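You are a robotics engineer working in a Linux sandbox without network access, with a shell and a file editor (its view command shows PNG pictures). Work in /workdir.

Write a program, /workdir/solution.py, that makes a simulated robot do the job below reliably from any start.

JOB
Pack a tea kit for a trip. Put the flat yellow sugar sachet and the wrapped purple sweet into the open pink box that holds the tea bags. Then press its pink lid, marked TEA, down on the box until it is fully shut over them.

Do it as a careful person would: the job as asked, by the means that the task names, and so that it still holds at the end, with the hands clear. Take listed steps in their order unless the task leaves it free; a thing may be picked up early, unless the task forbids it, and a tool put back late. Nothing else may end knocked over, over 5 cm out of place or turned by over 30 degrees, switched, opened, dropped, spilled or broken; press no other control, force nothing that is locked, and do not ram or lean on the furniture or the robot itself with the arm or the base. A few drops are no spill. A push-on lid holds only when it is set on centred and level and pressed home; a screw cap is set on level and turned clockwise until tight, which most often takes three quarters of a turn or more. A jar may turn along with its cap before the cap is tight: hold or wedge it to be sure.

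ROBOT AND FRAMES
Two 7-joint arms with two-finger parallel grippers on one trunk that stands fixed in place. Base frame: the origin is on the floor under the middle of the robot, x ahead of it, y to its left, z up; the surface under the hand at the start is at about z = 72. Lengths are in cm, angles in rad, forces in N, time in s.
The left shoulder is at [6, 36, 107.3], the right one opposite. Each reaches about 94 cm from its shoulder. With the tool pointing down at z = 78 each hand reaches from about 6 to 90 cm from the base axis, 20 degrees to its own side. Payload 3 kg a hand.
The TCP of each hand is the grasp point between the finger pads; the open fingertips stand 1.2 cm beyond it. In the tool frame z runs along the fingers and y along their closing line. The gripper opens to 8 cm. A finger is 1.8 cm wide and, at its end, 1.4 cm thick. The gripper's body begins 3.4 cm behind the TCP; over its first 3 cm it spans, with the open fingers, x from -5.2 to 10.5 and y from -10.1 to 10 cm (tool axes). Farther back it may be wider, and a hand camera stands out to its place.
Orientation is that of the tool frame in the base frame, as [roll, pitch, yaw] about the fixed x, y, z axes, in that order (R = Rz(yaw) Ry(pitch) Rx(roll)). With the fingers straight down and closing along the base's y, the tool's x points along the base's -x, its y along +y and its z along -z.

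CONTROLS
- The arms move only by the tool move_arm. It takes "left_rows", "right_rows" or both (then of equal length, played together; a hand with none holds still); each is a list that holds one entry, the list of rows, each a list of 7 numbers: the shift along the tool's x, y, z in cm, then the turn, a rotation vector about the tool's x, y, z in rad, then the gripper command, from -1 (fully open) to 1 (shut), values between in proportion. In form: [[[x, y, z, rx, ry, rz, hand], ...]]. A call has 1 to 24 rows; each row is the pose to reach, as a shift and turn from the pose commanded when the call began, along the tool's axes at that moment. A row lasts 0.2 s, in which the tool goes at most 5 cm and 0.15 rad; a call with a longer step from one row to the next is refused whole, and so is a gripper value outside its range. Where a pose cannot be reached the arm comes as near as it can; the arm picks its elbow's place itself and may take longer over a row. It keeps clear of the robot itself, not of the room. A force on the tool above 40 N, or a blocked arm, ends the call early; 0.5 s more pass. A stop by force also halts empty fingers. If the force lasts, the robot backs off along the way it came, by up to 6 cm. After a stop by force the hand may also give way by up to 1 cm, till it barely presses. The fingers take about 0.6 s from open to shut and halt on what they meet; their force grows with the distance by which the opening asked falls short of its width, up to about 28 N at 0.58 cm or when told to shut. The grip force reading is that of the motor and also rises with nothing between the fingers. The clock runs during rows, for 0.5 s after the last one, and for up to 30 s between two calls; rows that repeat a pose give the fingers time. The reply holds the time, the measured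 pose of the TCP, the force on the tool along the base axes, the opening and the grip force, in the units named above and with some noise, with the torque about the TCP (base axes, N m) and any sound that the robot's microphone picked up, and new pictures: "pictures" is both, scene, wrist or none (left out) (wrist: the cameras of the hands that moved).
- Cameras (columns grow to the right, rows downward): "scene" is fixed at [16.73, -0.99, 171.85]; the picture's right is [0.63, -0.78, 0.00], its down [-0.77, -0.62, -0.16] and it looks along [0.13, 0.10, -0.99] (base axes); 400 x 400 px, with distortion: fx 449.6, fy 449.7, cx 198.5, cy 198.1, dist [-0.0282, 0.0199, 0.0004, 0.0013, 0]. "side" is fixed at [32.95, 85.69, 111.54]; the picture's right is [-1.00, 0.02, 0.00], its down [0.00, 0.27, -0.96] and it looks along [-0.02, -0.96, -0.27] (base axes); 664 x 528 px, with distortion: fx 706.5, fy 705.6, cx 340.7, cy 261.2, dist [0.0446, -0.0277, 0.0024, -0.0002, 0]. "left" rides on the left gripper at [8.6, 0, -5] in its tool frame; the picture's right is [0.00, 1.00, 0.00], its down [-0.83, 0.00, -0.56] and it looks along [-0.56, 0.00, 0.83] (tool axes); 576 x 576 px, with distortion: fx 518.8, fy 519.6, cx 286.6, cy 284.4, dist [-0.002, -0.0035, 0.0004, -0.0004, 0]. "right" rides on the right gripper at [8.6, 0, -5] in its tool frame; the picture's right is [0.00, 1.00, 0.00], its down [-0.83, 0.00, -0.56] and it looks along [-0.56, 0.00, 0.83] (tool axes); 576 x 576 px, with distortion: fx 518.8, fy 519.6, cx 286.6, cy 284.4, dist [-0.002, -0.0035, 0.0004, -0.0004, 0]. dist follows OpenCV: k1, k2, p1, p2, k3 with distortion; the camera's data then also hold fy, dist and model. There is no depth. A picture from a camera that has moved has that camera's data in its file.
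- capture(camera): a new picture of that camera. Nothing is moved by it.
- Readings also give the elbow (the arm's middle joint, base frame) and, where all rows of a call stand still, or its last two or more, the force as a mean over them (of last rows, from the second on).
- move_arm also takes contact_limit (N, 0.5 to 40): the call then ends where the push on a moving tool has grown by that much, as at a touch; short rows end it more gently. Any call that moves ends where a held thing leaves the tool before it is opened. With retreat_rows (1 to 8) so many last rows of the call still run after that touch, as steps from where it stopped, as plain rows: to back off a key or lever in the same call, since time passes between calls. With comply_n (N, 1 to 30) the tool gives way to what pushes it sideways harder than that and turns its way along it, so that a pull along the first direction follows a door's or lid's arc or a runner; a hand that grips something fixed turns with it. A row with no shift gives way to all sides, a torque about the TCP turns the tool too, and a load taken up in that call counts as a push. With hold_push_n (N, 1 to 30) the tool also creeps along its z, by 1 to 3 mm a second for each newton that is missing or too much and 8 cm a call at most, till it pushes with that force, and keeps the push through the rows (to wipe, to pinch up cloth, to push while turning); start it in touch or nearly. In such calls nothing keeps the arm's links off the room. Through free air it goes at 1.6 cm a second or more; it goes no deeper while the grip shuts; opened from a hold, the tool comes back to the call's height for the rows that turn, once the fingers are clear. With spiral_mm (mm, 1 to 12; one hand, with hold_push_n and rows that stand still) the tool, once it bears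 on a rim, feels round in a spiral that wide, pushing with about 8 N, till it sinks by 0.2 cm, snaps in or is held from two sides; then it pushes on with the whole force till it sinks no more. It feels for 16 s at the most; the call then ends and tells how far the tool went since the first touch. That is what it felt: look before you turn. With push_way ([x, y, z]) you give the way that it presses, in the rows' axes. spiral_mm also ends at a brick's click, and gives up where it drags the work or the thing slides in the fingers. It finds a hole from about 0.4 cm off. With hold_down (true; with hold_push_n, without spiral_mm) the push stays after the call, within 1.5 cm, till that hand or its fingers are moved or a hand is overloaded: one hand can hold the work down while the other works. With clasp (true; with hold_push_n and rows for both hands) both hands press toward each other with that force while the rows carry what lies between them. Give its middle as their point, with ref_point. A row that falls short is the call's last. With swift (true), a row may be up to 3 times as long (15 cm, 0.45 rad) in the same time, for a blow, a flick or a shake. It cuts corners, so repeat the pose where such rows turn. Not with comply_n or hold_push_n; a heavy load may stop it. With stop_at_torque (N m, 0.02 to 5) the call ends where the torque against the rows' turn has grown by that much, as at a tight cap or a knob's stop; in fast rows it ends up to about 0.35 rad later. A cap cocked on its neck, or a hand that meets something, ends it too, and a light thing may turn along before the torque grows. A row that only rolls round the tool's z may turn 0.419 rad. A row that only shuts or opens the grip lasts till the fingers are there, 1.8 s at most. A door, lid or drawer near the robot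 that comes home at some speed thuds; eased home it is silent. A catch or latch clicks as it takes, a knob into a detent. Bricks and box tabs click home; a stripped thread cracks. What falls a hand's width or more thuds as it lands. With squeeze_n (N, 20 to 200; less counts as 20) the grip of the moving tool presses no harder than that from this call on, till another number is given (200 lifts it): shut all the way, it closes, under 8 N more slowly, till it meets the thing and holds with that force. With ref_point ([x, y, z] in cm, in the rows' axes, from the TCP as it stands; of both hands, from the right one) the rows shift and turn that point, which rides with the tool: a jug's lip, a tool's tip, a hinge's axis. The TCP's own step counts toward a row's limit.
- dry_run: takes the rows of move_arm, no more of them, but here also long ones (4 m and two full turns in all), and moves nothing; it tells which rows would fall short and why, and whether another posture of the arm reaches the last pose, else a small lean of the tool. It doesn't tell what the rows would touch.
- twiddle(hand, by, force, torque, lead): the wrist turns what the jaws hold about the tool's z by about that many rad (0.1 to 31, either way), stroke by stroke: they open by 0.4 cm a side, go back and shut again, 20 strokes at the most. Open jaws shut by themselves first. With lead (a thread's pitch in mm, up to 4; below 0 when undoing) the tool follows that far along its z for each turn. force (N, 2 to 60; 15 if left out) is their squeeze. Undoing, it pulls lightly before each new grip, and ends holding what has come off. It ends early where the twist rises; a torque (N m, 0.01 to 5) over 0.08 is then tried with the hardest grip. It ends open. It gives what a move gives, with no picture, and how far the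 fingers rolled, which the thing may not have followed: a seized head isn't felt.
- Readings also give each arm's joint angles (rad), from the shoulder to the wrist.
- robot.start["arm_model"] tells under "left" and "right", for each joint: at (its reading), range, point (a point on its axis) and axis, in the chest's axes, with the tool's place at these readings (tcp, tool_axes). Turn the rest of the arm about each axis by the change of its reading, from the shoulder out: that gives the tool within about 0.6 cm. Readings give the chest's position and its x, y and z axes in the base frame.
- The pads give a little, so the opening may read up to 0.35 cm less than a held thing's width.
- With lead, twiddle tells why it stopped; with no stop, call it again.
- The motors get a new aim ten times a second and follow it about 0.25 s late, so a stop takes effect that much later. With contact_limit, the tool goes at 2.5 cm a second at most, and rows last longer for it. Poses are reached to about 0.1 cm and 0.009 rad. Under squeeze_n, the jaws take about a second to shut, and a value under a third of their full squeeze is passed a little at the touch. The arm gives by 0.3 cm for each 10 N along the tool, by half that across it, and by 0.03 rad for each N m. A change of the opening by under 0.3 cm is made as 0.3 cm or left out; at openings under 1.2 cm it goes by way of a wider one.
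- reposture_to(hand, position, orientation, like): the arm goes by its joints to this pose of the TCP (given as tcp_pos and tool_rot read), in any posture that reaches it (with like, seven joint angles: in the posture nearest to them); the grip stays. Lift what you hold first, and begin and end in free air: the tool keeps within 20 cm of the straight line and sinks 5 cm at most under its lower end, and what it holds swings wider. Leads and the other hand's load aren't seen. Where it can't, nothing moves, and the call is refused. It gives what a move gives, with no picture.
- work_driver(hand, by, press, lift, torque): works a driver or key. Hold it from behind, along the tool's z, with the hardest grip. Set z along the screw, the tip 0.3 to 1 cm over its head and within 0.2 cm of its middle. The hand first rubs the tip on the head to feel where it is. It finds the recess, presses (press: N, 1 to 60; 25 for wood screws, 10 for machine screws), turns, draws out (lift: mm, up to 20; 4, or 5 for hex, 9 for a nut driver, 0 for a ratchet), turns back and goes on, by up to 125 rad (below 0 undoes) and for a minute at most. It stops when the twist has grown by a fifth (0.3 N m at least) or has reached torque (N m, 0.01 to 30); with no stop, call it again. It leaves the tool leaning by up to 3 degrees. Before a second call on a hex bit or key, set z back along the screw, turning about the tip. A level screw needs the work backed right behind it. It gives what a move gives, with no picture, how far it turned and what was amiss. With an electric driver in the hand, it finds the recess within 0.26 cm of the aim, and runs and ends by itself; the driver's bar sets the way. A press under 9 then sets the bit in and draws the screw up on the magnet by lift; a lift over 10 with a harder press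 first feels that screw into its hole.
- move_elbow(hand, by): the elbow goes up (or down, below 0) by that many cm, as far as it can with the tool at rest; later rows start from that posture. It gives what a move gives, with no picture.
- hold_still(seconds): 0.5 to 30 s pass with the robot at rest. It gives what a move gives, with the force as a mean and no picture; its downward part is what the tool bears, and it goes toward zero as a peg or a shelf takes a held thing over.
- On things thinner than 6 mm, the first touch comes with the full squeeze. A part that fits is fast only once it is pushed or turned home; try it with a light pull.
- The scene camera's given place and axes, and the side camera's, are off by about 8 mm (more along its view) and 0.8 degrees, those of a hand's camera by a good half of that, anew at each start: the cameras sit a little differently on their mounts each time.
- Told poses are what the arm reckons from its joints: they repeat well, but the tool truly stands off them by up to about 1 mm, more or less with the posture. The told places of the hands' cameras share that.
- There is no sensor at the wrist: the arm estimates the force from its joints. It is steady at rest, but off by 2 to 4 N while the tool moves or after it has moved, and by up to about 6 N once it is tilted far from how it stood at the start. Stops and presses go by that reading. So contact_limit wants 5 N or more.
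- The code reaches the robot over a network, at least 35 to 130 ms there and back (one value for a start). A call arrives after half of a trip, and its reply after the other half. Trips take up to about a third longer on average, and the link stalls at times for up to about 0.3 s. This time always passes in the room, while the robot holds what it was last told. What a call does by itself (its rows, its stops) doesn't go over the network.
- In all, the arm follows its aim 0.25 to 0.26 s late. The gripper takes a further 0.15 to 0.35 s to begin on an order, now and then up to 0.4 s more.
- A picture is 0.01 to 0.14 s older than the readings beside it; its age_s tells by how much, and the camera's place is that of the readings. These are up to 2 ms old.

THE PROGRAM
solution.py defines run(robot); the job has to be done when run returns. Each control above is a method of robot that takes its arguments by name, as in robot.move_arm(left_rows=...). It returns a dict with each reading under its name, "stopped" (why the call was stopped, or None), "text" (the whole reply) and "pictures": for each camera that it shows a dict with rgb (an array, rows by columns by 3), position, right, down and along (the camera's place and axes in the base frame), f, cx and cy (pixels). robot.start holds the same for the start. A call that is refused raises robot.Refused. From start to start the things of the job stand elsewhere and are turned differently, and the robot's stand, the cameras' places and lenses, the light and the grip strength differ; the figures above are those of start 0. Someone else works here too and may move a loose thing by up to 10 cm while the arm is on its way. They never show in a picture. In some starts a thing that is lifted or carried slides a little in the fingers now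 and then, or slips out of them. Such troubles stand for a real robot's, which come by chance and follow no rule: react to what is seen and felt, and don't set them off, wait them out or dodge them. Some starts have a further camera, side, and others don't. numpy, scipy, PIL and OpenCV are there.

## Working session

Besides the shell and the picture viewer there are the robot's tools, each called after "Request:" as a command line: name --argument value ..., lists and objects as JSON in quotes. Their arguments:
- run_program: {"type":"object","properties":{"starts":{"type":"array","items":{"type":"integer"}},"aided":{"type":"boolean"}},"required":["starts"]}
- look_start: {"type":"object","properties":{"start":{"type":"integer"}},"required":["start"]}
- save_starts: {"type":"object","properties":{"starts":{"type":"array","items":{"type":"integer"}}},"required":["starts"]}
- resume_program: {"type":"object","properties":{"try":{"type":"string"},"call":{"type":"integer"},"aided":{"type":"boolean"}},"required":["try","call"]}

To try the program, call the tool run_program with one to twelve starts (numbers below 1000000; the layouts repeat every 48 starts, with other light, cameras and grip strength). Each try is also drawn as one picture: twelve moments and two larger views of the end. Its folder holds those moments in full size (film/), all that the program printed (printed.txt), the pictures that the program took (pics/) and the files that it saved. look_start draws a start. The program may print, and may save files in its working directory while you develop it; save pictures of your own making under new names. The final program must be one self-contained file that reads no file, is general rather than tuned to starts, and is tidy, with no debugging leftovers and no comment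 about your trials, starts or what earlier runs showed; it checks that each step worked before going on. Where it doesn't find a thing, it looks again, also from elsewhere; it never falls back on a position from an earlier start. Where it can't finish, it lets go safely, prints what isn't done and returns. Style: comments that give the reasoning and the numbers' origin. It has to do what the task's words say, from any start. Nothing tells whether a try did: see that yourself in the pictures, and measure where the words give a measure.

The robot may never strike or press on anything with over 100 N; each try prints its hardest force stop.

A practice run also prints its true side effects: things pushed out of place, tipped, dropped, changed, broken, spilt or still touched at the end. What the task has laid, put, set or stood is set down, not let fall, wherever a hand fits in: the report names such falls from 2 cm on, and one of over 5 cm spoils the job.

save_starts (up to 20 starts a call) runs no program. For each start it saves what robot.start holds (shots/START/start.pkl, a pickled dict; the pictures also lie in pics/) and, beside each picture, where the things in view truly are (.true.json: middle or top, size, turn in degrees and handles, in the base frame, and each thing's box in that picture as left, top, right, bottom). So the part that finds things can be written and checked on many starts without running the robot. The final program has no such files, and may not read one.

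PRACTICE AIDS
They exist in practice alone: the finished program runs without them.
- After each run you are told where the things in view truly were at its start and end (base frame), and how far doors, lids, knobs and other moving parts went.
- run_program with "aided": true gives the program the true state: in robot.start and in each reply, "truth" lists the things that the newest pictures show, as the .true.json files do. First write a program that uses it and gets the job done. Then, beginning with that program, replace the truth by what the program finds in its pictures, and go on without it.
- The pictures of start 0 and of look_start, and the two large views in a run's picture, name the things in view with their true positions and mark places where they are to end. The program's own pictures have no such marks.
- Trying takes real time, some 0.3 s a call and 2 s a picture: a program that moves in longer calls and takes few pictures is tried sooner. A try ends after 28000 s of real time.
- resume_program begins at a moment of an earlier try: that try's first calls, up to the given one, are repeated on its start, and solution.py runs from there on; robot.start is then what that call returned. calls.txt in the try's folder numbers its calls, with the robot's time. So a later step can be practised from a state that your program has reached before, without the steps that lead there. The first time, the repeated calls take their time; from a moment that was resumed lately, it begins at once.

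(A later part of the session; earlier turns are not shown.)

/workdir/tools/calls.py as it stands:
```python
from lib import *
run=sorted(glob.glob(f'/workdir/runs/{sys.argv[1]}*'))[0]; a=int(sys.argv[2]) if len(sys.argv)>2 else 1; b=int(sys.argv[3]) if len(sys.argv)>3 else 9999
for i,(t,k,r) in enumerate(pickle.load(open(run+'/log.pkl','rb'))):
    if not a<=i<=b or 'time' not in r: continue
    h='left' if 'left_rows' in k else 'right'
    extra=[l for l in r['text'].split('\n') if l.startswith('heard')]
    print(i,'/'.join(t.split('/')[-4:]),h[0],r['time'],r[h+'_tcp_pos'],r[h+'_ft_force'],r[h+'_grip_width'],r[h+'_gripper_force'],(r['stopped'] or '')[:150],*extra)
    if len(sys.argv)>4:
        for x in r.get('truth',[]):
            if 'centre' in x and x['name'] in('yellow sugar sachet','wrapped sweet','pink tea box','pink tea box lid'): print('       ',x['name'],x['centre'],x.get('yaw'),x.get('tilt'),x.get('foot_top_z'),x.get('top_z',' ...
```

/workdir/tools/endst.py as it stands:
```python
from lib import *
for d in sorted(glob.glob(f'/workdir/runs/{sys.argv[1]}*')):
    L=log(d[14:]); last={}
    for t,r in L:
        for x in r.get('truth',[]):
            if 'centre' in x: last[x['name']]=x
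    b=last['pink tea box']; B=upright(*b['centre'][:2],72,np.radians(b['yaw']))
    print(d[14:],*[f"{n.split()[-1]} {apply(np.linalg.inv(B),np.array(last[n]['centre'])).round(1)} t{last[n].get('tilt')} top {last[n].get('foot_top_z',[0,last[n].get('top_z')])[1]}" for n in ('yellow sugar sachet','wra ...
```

Request:
run_program --starts '[0,2,3,4,5,6,7,9,10,11,12,13]' --aided true

```text
start 0: the program ran to its end; ended at 250 s after 133 calls; force stops 0; side effects: none; picture: runs/020_start0/film.png
truly, at the start (base frame, cm): yellow sugar sachet middle [40.0, -10.0, 72.3]; pink tea box top [26.7, 1.6, 72.3], turned -101.0 degrees; wrapped sweet middle [53.4, -12.4, 72.5], turned -89.0 degrees; pink tea box middle [26.7, 1.6, 74.3], turned -101.0 degrees; gold-banded cup middle [54.2, 27.8, 75.5], turned 165.0 degrees; gold-banded cup middle [56.6, 17.6, 75.5], turned 175.0 degrees; pink tea box lid middle [39.0, 29.0, 72.5], turned -90.0 degrees; pink sugar box lid middle [61.5, -5.0, 76.5], turned 28.0 degrees; sponge middle [57.0, -28.0, 73.6]; water bottle middle [70.0, -31.0, 82.6], turned -90.0 degrees; pink sugar box middle [61.5, -5.0, 74.3], turned 28.0 degrees; black napkin holder middle [72.5, 11.5, 75.7], turned -140.0 degrees; small paper scrap middle [70.4, 42.7, 72.1], its own corners [[69.9, 43.8, 72.1], [69.9, 41.6, 72.1], [70.9, 41.6, 72.1], [70.9, 43.8, 72.0]], 100% lying open; teaspoon middle [59.0, -41.0, 72.7], turned -1.0 degrees; tea bag middle [26.7, 1.6, 74.4]; kettle base contact middle [81.5, -8.0, 74.6], slid to -0.0 (shut 0.0, open 0.4)
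truly, at the end (base frame, cm): yellow sugar sachet middle [26.5, 1.6, 75.1]; pink tea box top [26.5, 1.6, 72.3], turned -101.0 degrees; wrapped sweet middle [25.0, -0.1, 75.3], turned -32.0 degrees; pink tea box middle [26.5, 1.6, 74.3], turned -101.0 degrees; teaspoon middle [60.0, -46.0, 72.7], turned 3.0 degrees; teaspoon middle [59.0, -41.0, 72.7], turned -1.0 degrees; gold-banded cup middle [54.2, 27.8, 75.5], turned 165.0 degrees
truly, parts that move: kettle base contact slides from 0 (shut) to 4 (open) mm: -0 at the start, -0 to -0 on the way, -0 at the end
Done: the sachet and the sweet are in the tea box and its lid is shut.

start 2: the program ran to its end; ended at 243 s after 134 calls; force stops 0; side effects: none; picture: runs/020_start2/film.png
truly, at the start (base frame, cm): yellow sugar sachet middle [40.0, -10.0, 72.3]; pink tea box top [41.4, 9.0, 72.3], turned -66.0 degrees; wrapped sweet middle [35.4, -21.9, 72.5], turned -34.0 degrees; pink tea box middle [41.4, 9.0, 74.3], turned -66.0 degrees; lid middle [70.0, -31.0, 93.0], turned -90.0 degrees; water bottle middle [70.0, -31.0, 82.6], turned -90.0 degrees; sponge middle [57.0, -28.0, 73.6]; pink sugar box lid middle [61.5, -5.0, 76.5], turned 28.0 degrees; gold-banded cup middle [54.2, 27.8, 75.5], turned 165.0 degrees; teaspoon middle [59.0, -41.0, 72.7], turned -1.0 degrees; pink sugar box middle [61.5, -5.0, 74.3], turned 28.0 degrees; gold-banded cup middle [56.6, 17.6, 75.5], turned 175.0 degrees; black kettle base cord middle [82.4, -29.6, 72.9]; teaspoon middle [60.0, -46.0, 72.7], turned 3.0 degrees; pink tea box lid middle [39.0, 29.0, 72.5], turned -90.0 degrees; kettle base contact middle [81.5, -8.0, 74.6], slid to -0.0 (shut 0.0, open 0.4)
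truly, at the end (base frame, cm): yellow sugar sachet middle [41.4, 9.0, 75.0]; pink tea box top [41.4, 9.0, 72.3], turned -65.0 degrees; wrapped sweet middle [41.2, 6.8, 75.2], turned 0.0 degrees; pink tea box middle [41.4, 9.0, 74.3], turned -65.0 degrees; teaspoon middle [60.0, -46.0, 72.7], turned 3.0 degrees; teaspoon middle [59.0, -41.0, 72.7], turned -1.0 degrees; gold-banded cup middle [54.2, 27.8, 75.5], turned 165.0 degrees
truly, parts that move: kettle base contact slides from 0 (shut) to 4 (open) mm: -0 at the start, -0 to -0 on the way, -0 at the end; socket switch turns from 0 (shut) to 14 (open) degrees: 0 at the start, 0 to 0 on the way, 0 at the end
Done: the sachet and the sweet are in the tea box and its lid is shut.

start 3: the program ran to its end; ended at 248 s after 136 calls; force stops 0; side effects: none; picture: runs/020_start3/film.png
truly, at the start (base frame, cm): yellow sugar sachet middle [45.0, -15.0, 72.3]; pink tea box top [42.0, 12.4, 72.3], turned 91.0 degrees; wrapped sweet middle [30.5, 1.4, 72.5], turned -33.0 degrees; pink tea box middle [42.0, 12.4, 74.3], turned 91.0 degrees; tea bag middle [42.0, 12.4, 74.4]; gold-banded cup middle [59.2, 22.9, 75.5], turned 165.0 degrees; tea bag middle [42.0, 12.4, 73.6]; tea bag middle [42.0, 12.4, 72.8]; pink sugar box lid middle [66.5, -10.0, 76.5], turned 28.0 degrees; pink tea box lid middle [44.0, 24.0, 72.5], turned -90.0 degrees; small paper scrap middle [75.4, 37.7, 72.1], its own corners [[74.9, 38.8, 72.1], [74.9, 36.6, 72.1], [75.9, 36.6, 72.1], [75.9, 38.8, 72.0]], 100% lying open; pink sugar box middle [66.5, -10.0, 74.3], turned 28.0 degrees; gold-banded cup middle [61.6, 12.6, 75.5], turned 175.0 degrees
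truly, at the end (base frame, cm): yellow sugar sachet middle [41.7, 12.4, 75.1]; pink tea box top [41.7, 12.5, 72.3], turned 91.0 degrees; wrapped sweet middle [40.7, 10.1, 74.9], turned -48.0 degrees; pink tea box middle [41.7, 12.5, 74.3], turned 91.0 degrees; teaspoon middle [65.0, -51.0, 72.7], turned 3.0 degrees; teaspoon middle [64.0, -46.0, 72.7], turned -1.0 degrees; sponge middle [62.0, -33.0, 73.6]
truly, parts that move: kettle base contact slides from 0 (shut) to 4 (open) mm: -0 at the start, -0 to -0 on the way, -0 at the end
Done: the sachet and the sweet are in the tea box and its lid is shut.

start 4: the program ran to its end; ended at 264 s after 135 calls; force stops 0; side effects: none; picture: runs/020_start4/film.png
truly, at the start (base frame, cm): yellow sugar sachet middle [45.0, -15.0, 72.3]; pink tea box top [49.5, 3.5, 72.3], turned 8.0 degrees; wrapped sweet middle [34.0, 0.6, 72.5], turned -119.0 degrees; pink tea box middle [49.5, 3.5, 74.3], turned 8.0 degrees; pink sugar box lid middle [66.5, -10.0, 76.5], turned 28.0 degrees; sponge middle [62.0, -33.0, 73.6]; gold-banded cup middle [59.2, 22.8, 75.5], turned 165.0 degrees; pink sugar box middle [66.5, -10.0, 74.3], turned 28.0 degrees; water bottle middle [75.0, -36.0, 82.6], turned -90.0 degrees; gold-banded cup middle [61.6, 12.6, 75.5], turned 175.0 degrees; pink tea box lid middle [44.0, 24.0, 72.5], turned -90.0 degrees; tea bag middle [49.5, 3.5, 74.4]; tea bag middle [49.5, 3.5, 73.6]; tea bag middle [49.5, 3.5, 72.8]; kettle base contact middle [86.5, -13.0, 74.6], slid to -0.0 (shut 0.0, open 0.4); small paper scrap middle [75.4, 37.7, 72.1], its own corners [[74.9, 38.8, 72.1], [74.9, 36.6, 72.1], [75.9, 36.6, 72.1], [75.9, 38.8, 72.0]], 100% lying open
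truly, at the end (base frame, cm): yellow sugar sachet middle [49.5, 3.4, 75.1]; pink tea box top [49.6, 3.4, 72.3], turned 8.0 degrees; wrapped sweet middle [47.7, 4.3, 75.4], turned -115.0 degrees; pink tea box middle [49.6, 3.4, 74.3], turned 8.0 degrees; teaspoon middle [65.0, -51.0, 72.7], turned 3.0 degrees; teaspoon middle [64.0, -46.0, 72.7], turned -1.0 degrees; sponge middle [62.0, -33.0, 73.6]
truly, parts that move: kettle base contact slides from 0 (shut) to 4 (open) mm: -0 at the start, -0 to -0 on the way, -0 at the end
Done: the sachet and the sweet are in the tea box and its lid is shut.

start 5: the program ran to its end; ended at 257 s after 132 calls; force stops 0; side effects: none; picture: runs/020_start5/film.png
truly, at the start (base frame, cm): yellow sugar sachet middle [45.0, -15.0, 72.3]; pink tea box top [40.7, 4.2, 72.3], turned -12.0 degrees; wrapped sweet middle [31.0, 7.2, 72.5], turned -134.0 degrees; pink tea box middle [40.7, 4.2, 74.3], turned -12.0 degrees; pink sugar box lid middle [66.5, -10.0, 76.5], turned 28.0 degrees; pink sugar box middle [66.5, -10.0, 74.3], turned 28.0 degrees; pink tea box lid middle [44.0, 24.0, 72.5], turned -90.0 degrees; gold-banded cup middle [59.2, 22.9, 75.5], turned 165.0 degrees; water bottle middle [75.0, -36.0, 82.6], turned -90.0 degrees; sponge middle [62.0, -33.0, 73.6]; gold-banded cup middle [61.6, 12.6, 75.5], turned 175.0 degrees; kettle base contact middle [86.5, -13.0, 74.6], slid to -0.0 (shut 0.0, open 0.4); tea bag middle [40.7, 4.2, 74.4]; black napkin holder middle [77.5, 6.5, 75.7], turned -140.0 degrees; tea bag middle [40.7, 4.2, 73.6]; black kettle base middle [86.5, -13.0, 73.2], turned -90.0 degrees
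truly, at the end (base frame, cm): yellow sugar sachet middle [40.7, 4.1, 75.1]; pink tea box top [40.7, 4.2, 72.3], turned -12.0 degrees; wrapped sweet middle [42.2, 2.7, 75.3], turned -131.0 degrees; pink tea box middle [40.7, 4.2, 74.3], turned -12.0 degrees; teaspoon middle [65.0, -51.0, 72.7], turned 3.0 degrees; teaspoon middle [64.0, -46.0, 72.7], turned -1.0 degrees; lid middle [75.0, -36.0, 93.0], turned -90.0 degrees; sponge middle [62.0, -33.0, 73.6]
truly, parts that move: kettle base contact slides from 0 (shut) to 4 (open) mm: -0 at the start, -0 to -0 on the way, -0 at the end
Done: the sachet and the sweet are in the tea box and its lid is shut.

start 6: the program ran to its end; ended at 261 s after 150 calls; force stops 0; side effects: none; picture: runs/020_start6/film.png
truly, at the start (base frame, cm): yellow sugar sachet middle [40.0, -10.0, 72.3]; pink tea box top [27.6, 16.5, 72.3], turned -110.0 degrees; wrapped sweet middle [25.8, -10.2, 72.5], turned 31.0 degrees; pink tea box middle [27.6, 16.5, 74.3], turned -110.0 degrees; pink sugar box lid middle [61.5, -5.0, 76.5], turned 28.0 degrees; gold-banded cup middle [54.2, 27.8, 75.5], turned 165.0 degrees; pink sugar box middle [61.5, -5.0, 74.3], turned 28.0 degrees; pink tea box lid middle [39.0, 29.0, 72.5], turned -90.0 degrees; gold-banded cup middle [56.6, 17.6, 75.5], turned 175.0 degrees; sponge middle [57.0, -28.0, 73.6]; water bottle middle [70.0, -31.0, 82.6], turned -90.0 degrees; tea bag middle [27.6, 16.5, 74.4]; tea bag middle [27.6, 16.5, 73.6]; small paper scrap middle [70.4, 42.7, 72.1], its own corners [[69.9, 43.8, 72.1], [69.9, 41.6, 72.1], [70.9, 41.6, 72.1], [70.9, 43.8, 72.0]], 100% lying open; tea bag middle [27.6, 16.5, 72.8]; black napkin holder middle [72.5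, 11.5, 75.7], turned -140.0 degrees
truly, at the end (base frame, cm): yellow sugar sachet middle [27.7, 16.5, 75.0]; pink tea box top [27.7, 16.6, 72.3], turned -110.0 degrees; wrapped sweet middle [26.1, 15.5, 75.4], turned 129.0 degrees; pink tea box middle [27.7, 16.6, 74.3], turned -110.0 degrees; teaspoon middle [60.0, -46.0, 72.7], turned 3.0 degrees; teaspoon middle [59.0, -41.0, 72.7], turned -1.0 degrees; gold-banded cup middle [54.2, 27.8, 75.5], turned 165.0 degrees
truly, parts that move: kettle base contact slides from 0 (shut) to 4 (open) mm: -0 at the start, -0 to -0 on the way, -0 at the end
Done: the sachet and the sweet are in the tea box and its lid is shut.

start 7: the program ran to its end; ended at 255 s after 139 calls; force stops 0; side effects: none; picture: runs/020_start7/film.png
truly, at the start (base frame, cm): yellow sugar sachet middle [45.0, -15.0, 72.3]; pink tea box top [41.8, 11.7, 72.3], turned 5.0 degrees; wrapped sweet middle [30.2, -5.9, 72.5], turned -163.0 degrees; pink tea box middle [41.8, 11.7, 74.3], turned 5.0 degrees; pink sugar box lid middle [66.5, -10.0, 76.5], turned 28.0 degrees; pink sugar box middle [66.5, -10.0, 74.3], turned 28.0 degrees; gold-banded cup middle [59.2, 22.9, 75.5], turned 165.0 degrees; pink tea box lid middle [44.0, 24.0, 72.5], turned -90.0 degrees; small paper scrap middle [75.4, 37.7, 72.1], its own corners [[74.9, 38.8, 72.1], [74.9, 36.6, 72.1], [75.9, 36.6, 72.1], [75.9, 38.8, 72.0]], 100% lying open; water bottle middle [75.0, -36.0, 82.6], turned -90.0 degrees; kettle base contact middle [86.5, -13.0, 74.6], slid to -0.0 (shut 0.0, open 0.4); black napkin holder middle [77.5, 6.5, 75.7], turned -140.0 degrees; black kettle base middle [86.5, -13.0, 73.2], turned -90.0 degrees;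 sponge middle [62.0, -33.0, 73.6]; gold-banded cup middle [61.6, 12.6, 75.5], turned 175.0 degrees; tea bag middle [41.8, 11.7, 74.4]
truly, at the end (base frame, cm): yellow sugar sachet middle [41.7, 11.9, 75.1]; wrapped sweet middle [40.0, 12.8, 75.4], turned -115.0 degrees; pink tea box middle [41.8, 11.9, 74.3], turned 5.0 degrees; teaspoon middle [65.0, -51.0, 72.7], turned 3.0 degrees; teaspoon middle [64.0, -46.0, 72.7], turned -1.0 degrees; lid middle [75.0, -36.0, 93.0], turned -90.0 degrees; sponge middle [62.0, -33.0, 73.6]
truly, parts that move: kettle base contact slides from 0 (shut) to 4 (open) mm: -0 at the start, -0 to -0 on the way, -0 at the end
Done: the sachet and the sweet are in the tea box and its lid is shut.

start 9: the program ran to its end; ended at 248 s after 131 calls; force stops 0; side effects: none; picture: runs/020_start9/film.png
truly, at the start (base frame, cm): yellow sugar sachet middle [45.0, -10.0, 72.3]; pink tea box top [37.2, 3.6, 72.3], turned 175.0 degrees; wrapped sweet middle [40.7, 20.5, 72.5], turned -79.0 degrees; pink tea box middle [37.2, 3.6, 74.3], turned 175.0 degrees; lid middle [75.0, -31.0, 93.0], turned -90.0 degrees; pink sugar box lid middle [66.5, -5.0, 76.5], turned 28.0 degrees; pink tea box lid middle [44.0, 29.0, 72.5], turned -90.0 degrees; gold-banded cup middle [59.2, 27.8, 75.5], turned 165.0 degrees; pink sugar box middle [66.5, -5.0, 74.3], turned 28.0 degrees; water bottle middle [75.0, -31.0, 82.6], turned -90.0 degrees; gold-banded cup middle [61.6, 17.6, 75.5], turned 175.0 degrees; sponge middle [62.0, -28.0, 73.6]; tea bag middle [37.2, 3.6, 74.4]; tea bag middle [37.2, 3.6, 73.6]; tea bag middle [37.2, 3.6, 72.8]; kettle base contact middle [86.5, -8.0, 74.6], slid to -0.0 (shut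 0.0, open 0.4)
truly, at the end (base frame, cm): yellow sugar sachet middle [37.2, 3.2, 75.1]; pink tea box top [37.2, 3.3, 72.3], turned 175.0 degrees; wrapped sweet middle [39.1, 2.0, 75.2], turned -119.0 degrees; pink tea box middle [37.2, 3.3, 74.3], turned 175.0 degrees; teaspoon middle [65.0, -46.0, 72.7], turned 3.0 degrees
truly, parts that move: kettle base contact slides from 0 (shut) to 4 (open) mm: -0 at the start, -0 to -0 on the way, -0 at the end
S: the sweet is not in the fingers.
Done: the sachet and the sweet are in the tea box and its lid is shut.

start 10: the program ran to its end; ended at 280 s after 149 calls; force stops 0; side effects: none; picture: runs/020_start10/film.png
truly, at the start (base frame, cm): yellow sugar sachet middle [40.0, -10.0, 72.3]; pink tea box top [27.3, 21.0, 72.3], turned -162.0 degrees; wrapped sweet middle [53.2, 9.8, 72.5], turned 24.0 degrees; pink tea box middle [27.3, 21.0, 74.3], turned -162.0 degrees; pink sugar box lid middle [61.5, -5.0, 76.5], turned 28.0 degrees; pink tea box lid middle [39.0, 29.0, 72.5], turned -90.0 degrees; gold-banded cup middle [56.6, 17.6, 75.5], turned 175.0 degrees; pink sugar box middle [61.5, -5.0, 74.3], turned 28.0 degrees; gold-banded cup middle [54.2, 27.9, 75.5], turned 165.0 degrees; tea bag middle [27.3, 21.0, 74.4]; tea bag middle [27.3, 21.0, 73.6]; tea bag middle [27.3, 21.0, 72.8]; black napkin holder middle [72.5, 11.5, 75.7], turned -140.0 degrees; sponge middle [57.0, -28.0, 73.6]; small paper scrap middle [70.4, 42.7, 72.1], its own corners [[69.9, 43.8, 72.1], [69.9, 41.6, 72.1], [70.9, 41.6, 72.1], [70.9, 43.8, 72.0]], 100% lying open; kettle base contact middle [81.5, -8.0, 74.6], slid to -0.0 (shut 0.0, open 0.4)
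truly, at the end (base frame, cm): yellow sugar sachet middle [27.3, 21.1, 75.1]; pink tea box top [27.4, 21.1, 72.3], turned -163.0 degrees; wrapped sweet middle [25.5, 22.0, 75.1], turned 39.0 degrees; pink tea box middle [27.4, 21.1, 74.3], turned -163.0 degrees; teaspoon middle [60.0, -46.0, 72.7], turned 3.0 degrees; gold-banded cup middle [54.2, 27.9, 75.5], turned 165.0 degrees
truly, parts that move: kettle base contact slides from 0 (shut) to 4 (open) mm: -0 at the start, -0 to -0 on the way, -0 at the end
S: the sweet caught on the box.
Done: the sachet and the sweet are in the tea box and its lid is shut.

start 11: the program ran to its end; ended at 265 s after 134 calls; force stops 0; side effects: none; picture: runs/020_start11/film.png
truly, at the start (base frame, cm): yellow sugar sachet middle [45.0, -10.0, 72.3]; pink tea box top [50.3, 2.3, 72.3], turned -22.0 degrees; wrapped sweet middle [40.8, 17.7, 72.5], turned -24.0 degrees; pink tea box middle [50.3, 2.3, 74.3], turned -22.0 degrees; pink sugar box lid middle [66.5, -5.0, 76.5], turned 28.0 degrees; gold-banded cup middle [59.2, 27.9, 75.5], turned 165.0 degrees; water bottle middle [75.0, -31.0, 82.6], turned -90.0 degrees; pink sugar box middle [66.5, -5.0, 74.3], turned 28.0 degrees; pink tea box lid middle [44.0, 29.0, 72.5], turned -90.0 degrees; gold-banded cup middle [61.6, 17.6, 75.5], turned 175.0 degrees; kettle base contact middle [86.5, -8.0, 74.6], slid to -0.0 (shut 0.0, open 0.4); sponge middle [62.0, -28.0, 73.6]; black kettle base middle [86.5, -8.0, 73.2], turned -90.0 degrees; tea bag middle [50.3, 2.3, 74.4]; tea bag middle [50.3, 2.3, 73.6]; tea bag middle [50.3, 2.3, 72.8]
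truly, at the end (base frame, cm): yellow sugar sachet middle [50.3, 2.0, 75.1]; pink tea box top [50.3, 2.0, 72.3], turned -22.0 degrees; wrapped sweet middle [51.4, 0.3, 75.3], turned -147.0 degrees; pink tea box middle [50.3, 2.0, 74.3], turned -22.0 degrees; teaspoon middle [65.0, -46.0, 72.7], turned 3.0 degrees
truly, parts that move: kettle base contact slides from 0 (shut) to 4 (open) mm: -0 at the start, -0 to -0 on the way, -0 at the end
Done: the sachet and the sweet are in the tea box and its lid is shut.

start 12: the program ran to its end; ended at 293 s after 156 calls; force stops 0; side effects: none; picture: runs/020_start12/film.png
truly, at the start (base frame, cm): yellow sugar sachet middle [40.0, -15.0, 72.3]; pink tea box top [47.8, -5.7, 72.3], turned 155.0 degrees; wrapped sweet middle [31.9, -24.8, 72.5], turned -29.0 degrees; pink tea box middle [47.8, -5.7, 74.3], turned 155.0 degrees; sponge middle [57.0, -33.0, 73.6]; water bottle middle [70.0, -36.0, 82.6], turned -90.0 degrees; pink sugar box lid middle [61.5, -10.0, 76.5], turned 28.0 degrees; tea bag middle [47.8, -5.7, 74.4]; pink sugar box middle [61.5, -10.0, 74.3], turned 28.0 degrees; tea bag middle [47.8, -5.7, 73.6]; gold-banded cup middle [56.6, 12.6, 75.5], turned 175.0 degrees; tea bag middle [47.8, -5.7, 72.8]; gold-banded cup middle [54.2, 22.8, 75.5], turned 165.0 degrees; teaspoon middle [59.0, -46.0, 72.7], turned -1.0 degrees; black napkin holder middle [72.5, 6.5, 75.7], turned -140.0 degrees; small paper scrap middle [70.4, 37.7, 72.1], its own corners [[69.9, 38.8, 72.1], [69.9, 36.6, 72.1], [70.9, 36.6, 72.1], [70.9, 38.8, 72.0]], 100% lying open
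truly, at the end (base frame, cm): yellow sugar sachet middle [47.7, -6.1, 75.1]; pink tea box top [47.7, -6.1, 72.3], turned 155.0 degrees; wrapped sweet middle [48.6, -7.8, 75.3], turned -145.0 degrees; pink tea box middle [47.7, -6.1, 74.3], turned 155.0 degrees; teaspoon middle [60.0, -51.0, 72.7], turned 3.0 degrees; teaspoon middle [59.0, -46.0, 72.7], turned -1.0 degrees; lid middle [70.0, -36.0, 93.0], turned -90.0 degrees; sponge middle [57.0, -33.0, 73.6]; water bottle middle [70.0, -36.0, 82.6], turned -90.0 degrees; clear zip bag middle [68.1, 80.5, 72.9]; paper napkin middle [67.7, 80.3, 72.5], its own corners [[63.2, 85.7, 72.4], [64.9, 74.0, 72.5], [72.2, 75.0, 72.5], [70.6, 86.7, 72.5]], 100% lying open
truly, parts that move: kettle base contact slides from 0 (shut) to 4 (open) mm: -0 at the start, -0 to -0 on the way, -0 at the end
Done: the sachet and the sweet are in the tea box and its lid is shut.

start 13: the program ran to its end; ended at 290 s after 155 calls; force stops 0; side effects: none; picture: runs/020_start13/film.png
truly, at the start (base frame, cm): yellow sugar sachet middle [55.0, -15.0, 72.3]; pink tea box top [60.5, -3.4, 72.3], turned -10.0 degrees; wrapped sweet middle [54.2, -27.3, 72.5], turned 98.0 degrees; pink tea box middle [60.5, -3.4, 74.3], turned -10.0 degrees; pink tea box lid middle [54.0, 24.0, 72.5], turned -90.0 degrees; sponge middle [72.0, -33.0, 73.6]; tea bag middle [60.5, -3.4, 74.4]; gold-banded cup middle [69.2, 22.8, 75.5], turned 165.0 degrees; gold-banded cup middle [71.6, 12.6, 75.5], turned 175.0 degrees; tea bag middle [60.5, -3.4, 73.6]; water bottle middle [85.0, -36.0, 82.6], turned -90.0 degrees; teaspoon middle [74.0, -46.0, 72.7], turned -1.0 degrees; teaspoon middle [75.0, -51.0, 72.7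], turned 3.0 degrees; pink sugar box lid middle [76.5, -10.0, 76.5], turned 28.0 degrees; pink sugar box middle [76.5, -10.0, 74.3], turned 28.0 degrees
truly, at the end (base frame, cm): yellow sugar sachet middle [60.5, -3.7, 75.1]; pink tea box top [60.5, -3.7, 72.3], turned -10.0 degrees; wrapped sweet middle [62.2, -5.1, 75.3], turned 55.0 degrees; pink tea box middle [60.5, -3.7, 74.3], turned -10.0 degrees
truly, parts that move: kettle base contact slides from 0 (shut) to 4 (open) mm: -0 at the start, -0 to -0 on the way, -0 at the end
Done: the sachet and the sweet are in the tea box and its lid is shut.
```

```bash
cd /workdir/tools; python3 endst.py 020; grep -h "shut\|press\|seat" ../runs/020_*/dbg.txt | grep -v Done; cat ../runs/020_start9/dbg.txt; cat ../runs/020_start10/dbg.txt
```

```text
020_start0 | sachet [0.  0.  3.1] tNone top 75.7 | sweet [ 2.  -1.1  3.3] t28 top 76.7 | lid [0.  0.  4.5] t0 top 77.0
020_start10 | sachet [ 0.1 -0.   3.1] tNone top 75.6 | sweet [ 1.6 -1.4  3.1] t11 top 75.9 | lid [ 0.  -0.   4.5] t0 top 77.0
020_start11 | sachet [-0.   0.   3.1] tNone top 75.6 | sweet [ 1.7 -1.2  3.3] t31 top 76.7 | lid [-0.   0.   4.5] t0 top 77.0
020_start12 | sachet [ 0.  -0.   3.1] tNone top 75.6 | sweet [-1.5  1.2  3.3] t31 top 76.8 | lid [ 0.  -0.   4.5] t0 top 77.0
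020_start13 | sachet [0.  0.  3.1] tNone top 75.6 | sweet [ 1.9 -1.1  3.3] t30 top 76.7 | lid [0.  0.  4.5] t0 top 77.0
020_start2 | sachet [0. 0. 3.] tNone top 75.5 | sweet [ 1.9 -1.1  3.2] t30 top 76.6 | lid [0.  0.  4.5] t0 top 77.0
020_start3 | sachet [-0.1  0.   3.1] tNone top 75.6 | sweet [-2.4  1.   2.9] t16 top 75.9 | lid [0.  0.  4.5] t0 top 77.0
020_start4 | sachet [-0.1  0.   3.1] tNone top 75.6 | sweet [-1.8  1.2  3.4] t27 top 76.7 | lid [0.  0.  4.5] t0 top 77.0
020_start5 | sachet [ 0.  -0.1  3.1] tNone top 75.6 | sweet [ 1.8 -1.2  3.3] t29 top 76.7 | lid [0.  0.  4.5] t0 top 77.0
020_start6 | sachet [0.1 0.  3. ] tNone top 75.5 | sweet [ 1.6 -1.1  3.4] t31 top 76.7 | lid [0.  0.  4.5] t0 top 77.0
020_start7 | sachet [-0.1  0.   3.1] tNone top 75.6 | sweet [-1.7  1.1  3.4] t30 top 76.7 | lid [0.  0.  4.5] t0 top 77.0
020_start9 | sachet [-0.   0.1  3.1] tNone top 75.7 | sweet [-2.   1.1  3.2] t30 top 76.6 | lid [ 0.  -0.   4.5] t0 top 77.0
  seat True [26.68  1.51 76.11] 0.005 [ 0.058 -0.001  0.   ]
  press [26.8   1.5  75.96] True
  shut 0.88
  seat True [27.25 21.06 76.1 ] 0.006 [0.035 0.026 0.001]
  press [27.27 21.17 75.94] True
  shut 0.99
  seat True [50.41  2.35 76.17] 0.004 [0.062 0.012 0.005]
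  press [50.41  2.32 76.03] True
  shut 0.99
  seat True [47.76 -5.71 76.09] 0.005 [ 0.099 -0.003 -0.001]
  press [47.89 -5.68 75.94] True
  shut 0.99
  seat True [60.55 -3.33 76.09] 0.004 [0.035 0.031 0.002]
  press [60.63 -3.38 75.96] True
  shut 0.99
  seat True [41.43  8.98 76.08] 0.004 [ 0.046 -0.006  0.002]
  press [41.44  9.   75.95] True
  shut 0.98
  seat True [42.1  12.32 76.09] 0.003 [0.088 0.019 0.005]
  press [42.18 12.3  75.98] True
  shut 0.99
  seat True [49.59  3.47 76.11] 0.006 [ 0.051 -0.004 -0.004]
  press [49.67  3.45 75.94] True
  shut 0.98
  seat True [40.76  4.2  76.08] 0.001 [0.042 0.032 0.001]
  press [40.78  4.18 75.9 ] True
  shut 0.99
  seat True [27.62 16.59 76.11] 0.007 [0.071 0.032 0.006]
  press [27.7  16.67 75.94] True
  shut 0.99
  seat True [41.88 11.58 76.1 ] 0.004 [ 0.061 -0.044 -0.005]
  press [41.91 11.6  75.93] True
  shut 0.98
  seat True [37.25  3.41 76.15] 0.002 [ 0.007 -0.008 -0.001]
  press [37.29  3.39 76.01] True
  shut 0.98
  look tea box left [38.14  1.64] (array([37.82,  4.07, 72.  ]), 174.8)
  look sachet left [ 46.18 -12.29] (array([ 44.96, -11.03,  72.  ]), 35.3)
  look tea box left [37.82  4.07] (array([37.76,  4.09, 72.  ]), 174.8)
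  calib left [ 0.472  0.631  0.004 -0.68  -0.441 -0.162  0.002  0.001 -0.004] [0.92 0.99 1.   1.  ]
  mount left [8.98599, 0.55046, 4.90326, 1.88779, -1.87836, -0.57671]
  look sachet left [ 44.96 -11.03] (array([ 45.05, -10.16,  72.  ]), 35.4)
  survey sachet (array([ 45.04, -10.12,  72.  ]), 35.2) 0
  grasp [0. 0.] 0.38
  again sachet [-0.085 -0.004  0.001]
  again sachet [ 0.03   0.024 -0.004]
  grip 1.12 1.3 [ 44.94 -10.16  73.33]
   held sachet 5.1 [-0.92  0.96] 1.01
  carry 4.9
   held sachet 5.06 [-0.94  0.91] 1.028
   box [ 0.002  0.024  0.006  0.    -0.     0.001] 1.0
   held sachet 5.11 [-0.93  0.92] 1.027
   box [ 0.017 -0.014 -0.001  0.    -0.001  0.   ] 0.86
  down [37.09  3.52 76.26] [ 1.1 -1.5  1.8]
   held sachet 3.7 [-0.94  0.89] 1.04
   box [ 0.019 -0.017  0.027  0.     0.    -0.001] 1.0
  look tea box left [37.2   3.51] (array([37.2 ,  3.45, 72.  ]), 175.0)
   inside sachet [12.11 13.32 13.06 13.51] [0. 0. 0. 0.]
   inside sweet [0. 0. 0. 0.] [0. 0. 0. 0.]
  look sweet left [41.69 18.88] (array([40.83, 20.46, 72.  ]), -79.2)
  survey sweet (array([40.8 , 20.43, 72.  ]), -79.4) 0
  grasp [0.   3.14] 0.4
  again sweet [ 0.066 -0.051 -0.001]
  again sweet [-0.049  0.022  0.001]
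  grip 1.5 20.3 [40.77 20.37 73.78]
  carry 14.7
   box [-0.018 -0.035  0.015  0.    -0.    -0.001] 0.92
   box [ 0.007  0.004  0.013  0.    -0.     0.   ] 0.91
  down [38.47  2.44 77.76] [ 1.4 -0.7 -1. ]
Setback: the sweet is not in the fingers.
  look tea box left [37.21  3.47] (array([37.23,  3.42, 72.  ]), 175.1)
   inside sachet [12.02 13.38 12.63 12.81] [0. 0. 0. 0.]
   inside sweet [3.88 3.86 4.97 5.21] [0. 0. 0. 0.]
  look lid left [45.05 27.76] (array([44.2 , 28.84, 72.  ]), 90.3)
  survey lid (array([44.2 , 28.84, 72.  ]), 90.3) 4
  grasp [0. 0.] 0.39
  again lid [ 0.004  0.024 -0.003]
  again lid [ 0.007  0.019 -0.001]
  grip 7.34 19.7 [44.12 28.89 73.37]
   held lid [-0.072  0.005 -1.28  -0.009 -0.001  0.001] 0.97 7.34
  carry 11.1
   held lid [-0.073  0.017 -1.273 -0.012  0.004  0.002] 0.58 7.34
   box [-0.005 -0.003  0.045  0.    -0.     0.003] 0.99
   held lid [-0.072  0.018 -1.276 -0.013  0.003  0.001] 0.57 7.34
   box [-0.039 -0.013  0.048 -0.    -0.    -0.004] 1.0
   held lid [-0.071  0.021 -1.275 -0.013  0.003  0.   ] 0.57 7.34
   box [ 0.022  0.01   0.05  -0.    -0.     0.   ] 1.0
  aim [-0.032  0.024 -0.025 -0.002 -0.    -0.001]
   held lid [-0.071  0.02  -1.275 -0.013  0.003  0.001] 0.58 7.34
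   box [ 0.     0.015  0.038 -0.    -0.     0.001] 1.0
  seat True [37.25  3.41 76.15] 0.002 [ 0.007 -0.008 -0.001]
  press [37.29  3.39 76.01] True
  shut 0.98
Done: the sachet and the sweet are in the tea box and its lid is shut.
  look tea box right [26.02 20.31] (array([27.48, 20.89, 72.  ]), 17.1)
  look sachet right [38.   -9.87] (array([39.94, -9.83, 72.  ]), 34.5)
  look tea box right [27.48 20.89] (array([27.45, 20.92, 72.  ]), 17.1)
  calib right [-0.196  0.139  0.006 -0.154  0.111  0.527  0.008  0.001 -0.005] [0.93 1.   0.96 1.  ]
  mount right [8.27222, 0.12204, 4.74878, 1.89069, -1.88152, -0.57223]
  look sachet right [39.94 -9.83] (array([40.  , -9.94, 72.  ]), 34.9)
  survey sachet (array([39.98, -9.98, 72.  ]), 34.9) 0
  grasp [0.   3.14] 0.38
  again sachet [ 0.036  0.021 -0.001]
  again sachet [ 0.003 -0.005  0.001]
  grip 1.29 1.4 [40.   -9.88 73.41]
   held sachet 5.07 [-0.93  0.97] 1.002
  carry -0.4
   held sachet 5.02 [-0.87  0.99] 1.024
   box [ 0.043  0.018 -0.038 -0.     0.    -0.001] 0.96
   held sachet 5.07 [-0.88  1.  ] 1.009
   box [ 0.008  0.021 -0.005 -0.    -0.     0.   ] 0.82
  down [27.29 21.1  76.33] [ 1.  -0.6  0.6]
   held sachet 3.87 [-0.89  0.97] 1.022
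   box [ 0.013 -0.034 -0.003 -0.    -0.     0.   ] 1.0
  look tea box right [27.29 21.02] (array([27.27, 20.95, 72.  ]), 17.6)
   inside sachet [12.64 13.53 13.83 13.5 ] [0. 0. 0. 0.]
   inside sweet [0. 0. 0. 0.] [0. 0. 0. 0.]
  look sweet right [50.68  9.23] (array([53.08,  9.82, 72.  ]), 22.9)
  survey sweet (array([53.13,  9.82, 72.  ]), 23.3) 0
  grasp [ 0.   -2.89] 0.32
  again sweet [ 0.011 -0.003  0.005]
  again sweet [-0.     0.015  0.004]
  grip 1.57 17.5 [53.13  9.83 73.31]
  carry 6.1
   box [ 0.001  0.078 -0.034  0.     0.    -0.002] 0.92
   box [-0.015 -0.    -0.024 -0.     0.    -0.001] 0.73
Setback: the sweet caught on the box.
  look tea box right [27.23 21.02] (array([27.23, 21.04, 72.  ]), 17.3)
  carry 14.5
   box [-0.004  0.054 -0.023 -0.     0.    -0.004] 0.72
   box [ 0.003 -0.003 -0.024 -0.     0.     0.   ] 0.72
  down [25.59 21.5  77.37] [ 0.1  1.  -2.4]
   box [-0.022  0.037 -0.025 -0.     0.    -0.002] 0.88
  look tea box right [27.18 21.11] (array([27.23, 21.1 , 72.  ]), 17.1)
   inside sachet [12.48 12.8  13.6  12.85] [0. 0. 0. 0.]
   inside sweet [2.91 3.35 4.34 5.88] [0. 0. 0. 0.]
  look lid right [37.21 27.98] (array([38.9 , 29.07, 72.  ]), 89.9)
  survey lid (array([38.9 , 29.07, 72.  ]), 89.9) 4
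  grasp [0.   3.14] 0.39
  again lid [ 0.006  0.004 -0.002]
  again lid [ 0.012 -0.03  -0.   ]
  grip 7.35 17.2 [38.93 29.07 73.41]
   held lid [ 0.003 -0.02  -1.412 -0.     0.004 -0.002] 0.91 7.35
  carry 11.0
   held lid [ 0.011 -0.014 -1.412  0.001  0.005 -0.004] 0.64 7.35
   box [-0.016  0.013  0.011  0.    -0.    -0.001] 1.0
   held lid [ 0.011 -0.014 -1.412  0.001  0.005 -0.004] 0.62 7.35
   box [-0.005 -0.013  0.017 -0.    -0.    -0.002] 1.0
   held lid [ 0.011 -0.014 -1.412  0.001  0.005 -0.004] 0.62 7.35
   box [-0.013  0.027  0.015  0.    -0.     0.001] 1.0
  aim [-0.029 -0.018  0.022 -0.005  0.004  0.001]
   held lid [ 0.01  -0.015 -1.412  0.001  0.005 -0.004] 0.63 7.35
   box [ 0.092 -0.027  0.025  0.    -0.     0.001] 1.0
  seat True [27.25 21.06 76.1 ] 0.006 [0.035 0.026 0.001]
  press [27.27 21.17 75.94] True
  shut 0.99
Done: the sachet and the sweet are in the tea box and its lid is shut.
```

View /workdir/runs/020_start10/film.png

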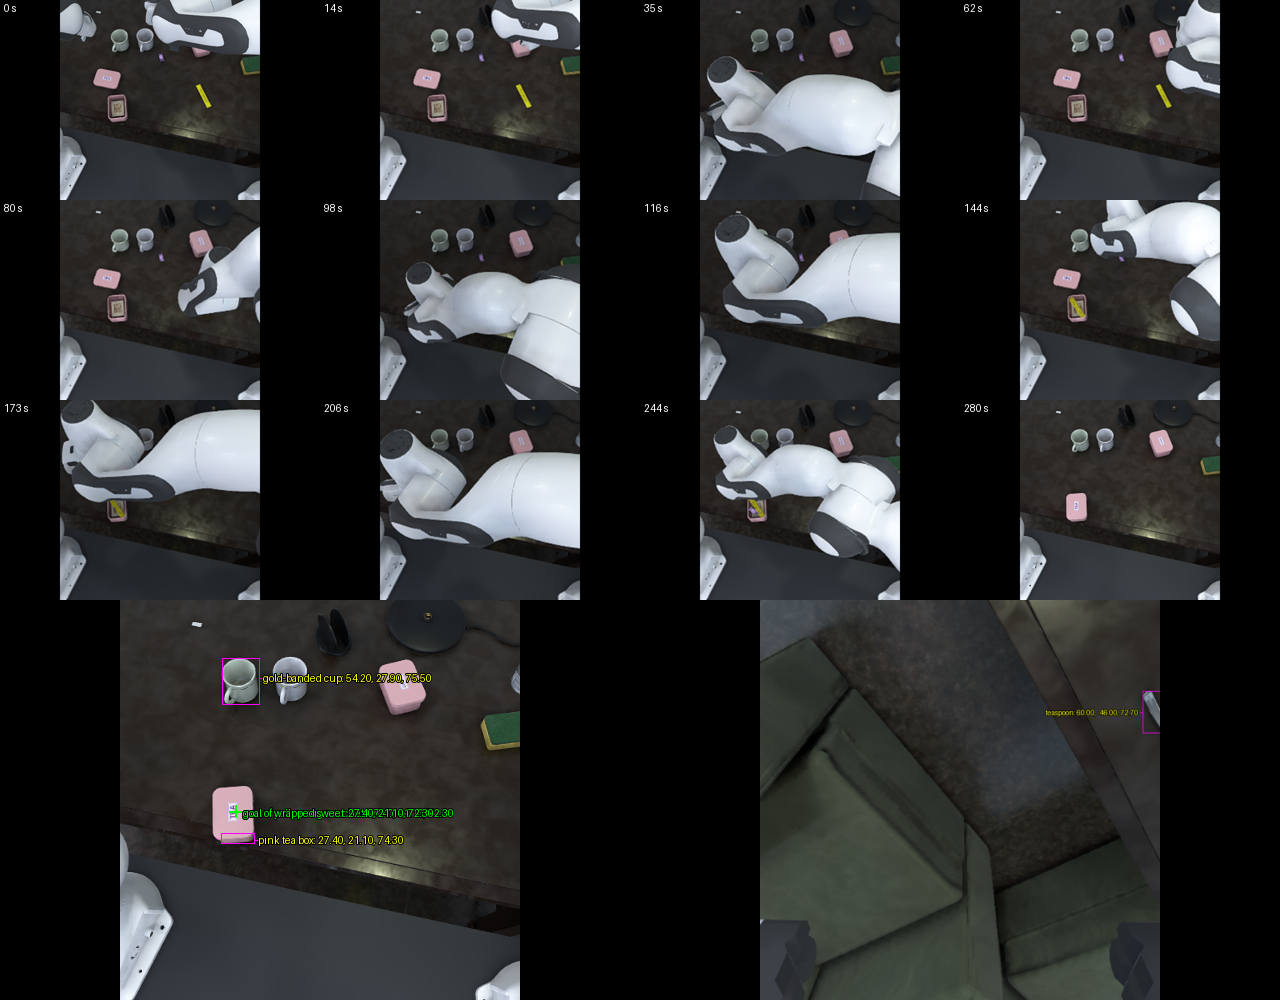

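```bash
cd /workdir/tools; python3 calls.py 020_start9 | grep -n "pack" | sed -n '45,70p'; echo; python3 calls.py 020_start10 | grep "pack" | grep -v "survey\|views_round\|calibrate" | tail -50
```

```text
44 pack/line_up/move/follow r 91.8 [27.29, 21.05, 79.05] [-0.2, 1.8, -0.8] 1.29 0.6 
46 pack/line_up/move/follow r 93.3 [27.27, 21.03, 79.02] [-0.4, 1.6, -1.0] 1.29 1.0 
49 insist/pack/feel/follow r 97.6 [27.29, 21.1, 76.33] [1.0, -0.6, 0.6] 1.29 1.5 
83 pack/line_up/move/follow r 161.5 [25.59, 21.34, 78.95] [0.8, 0.0, -1.2] 1.57 17.5 
85 pack/line_up/move/follow r 163.1 [25.59, 21.44, 78.86] [0.5, -0.4, -1.6] 1.57 17.5 
86 insist/pack/feel/follow r 165.4 [25.55, 21.48, 77.45] [1.4, -0.3, -1.4] 1.57 17.1 stopped in row 9 (right hand): the force on the tool changed by as much as was asked; the commanded pose now lies on the row's line, as far along as t
94 pack/line_up/move/follow r 179.7 [25.61, 21.48, 78.91] [0.2, 1.3, -1.9] 1.54 17.6 
96 pack/line_up/move/follow r 181.2 [25.58, 21.49, 78.92] [0.0, 1.3, -1.4] 1.54 17.5 
97 insist/pack/feel/follow r 183.6 [25.59, 21.5, 77.37] [0.1, 1.0, -2.4] 1.57 17.1 stopped in row 9 (right hand): the force on the tool changed by as much as was asked; the commanded pose now lies on the row's line, as far along as t
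```

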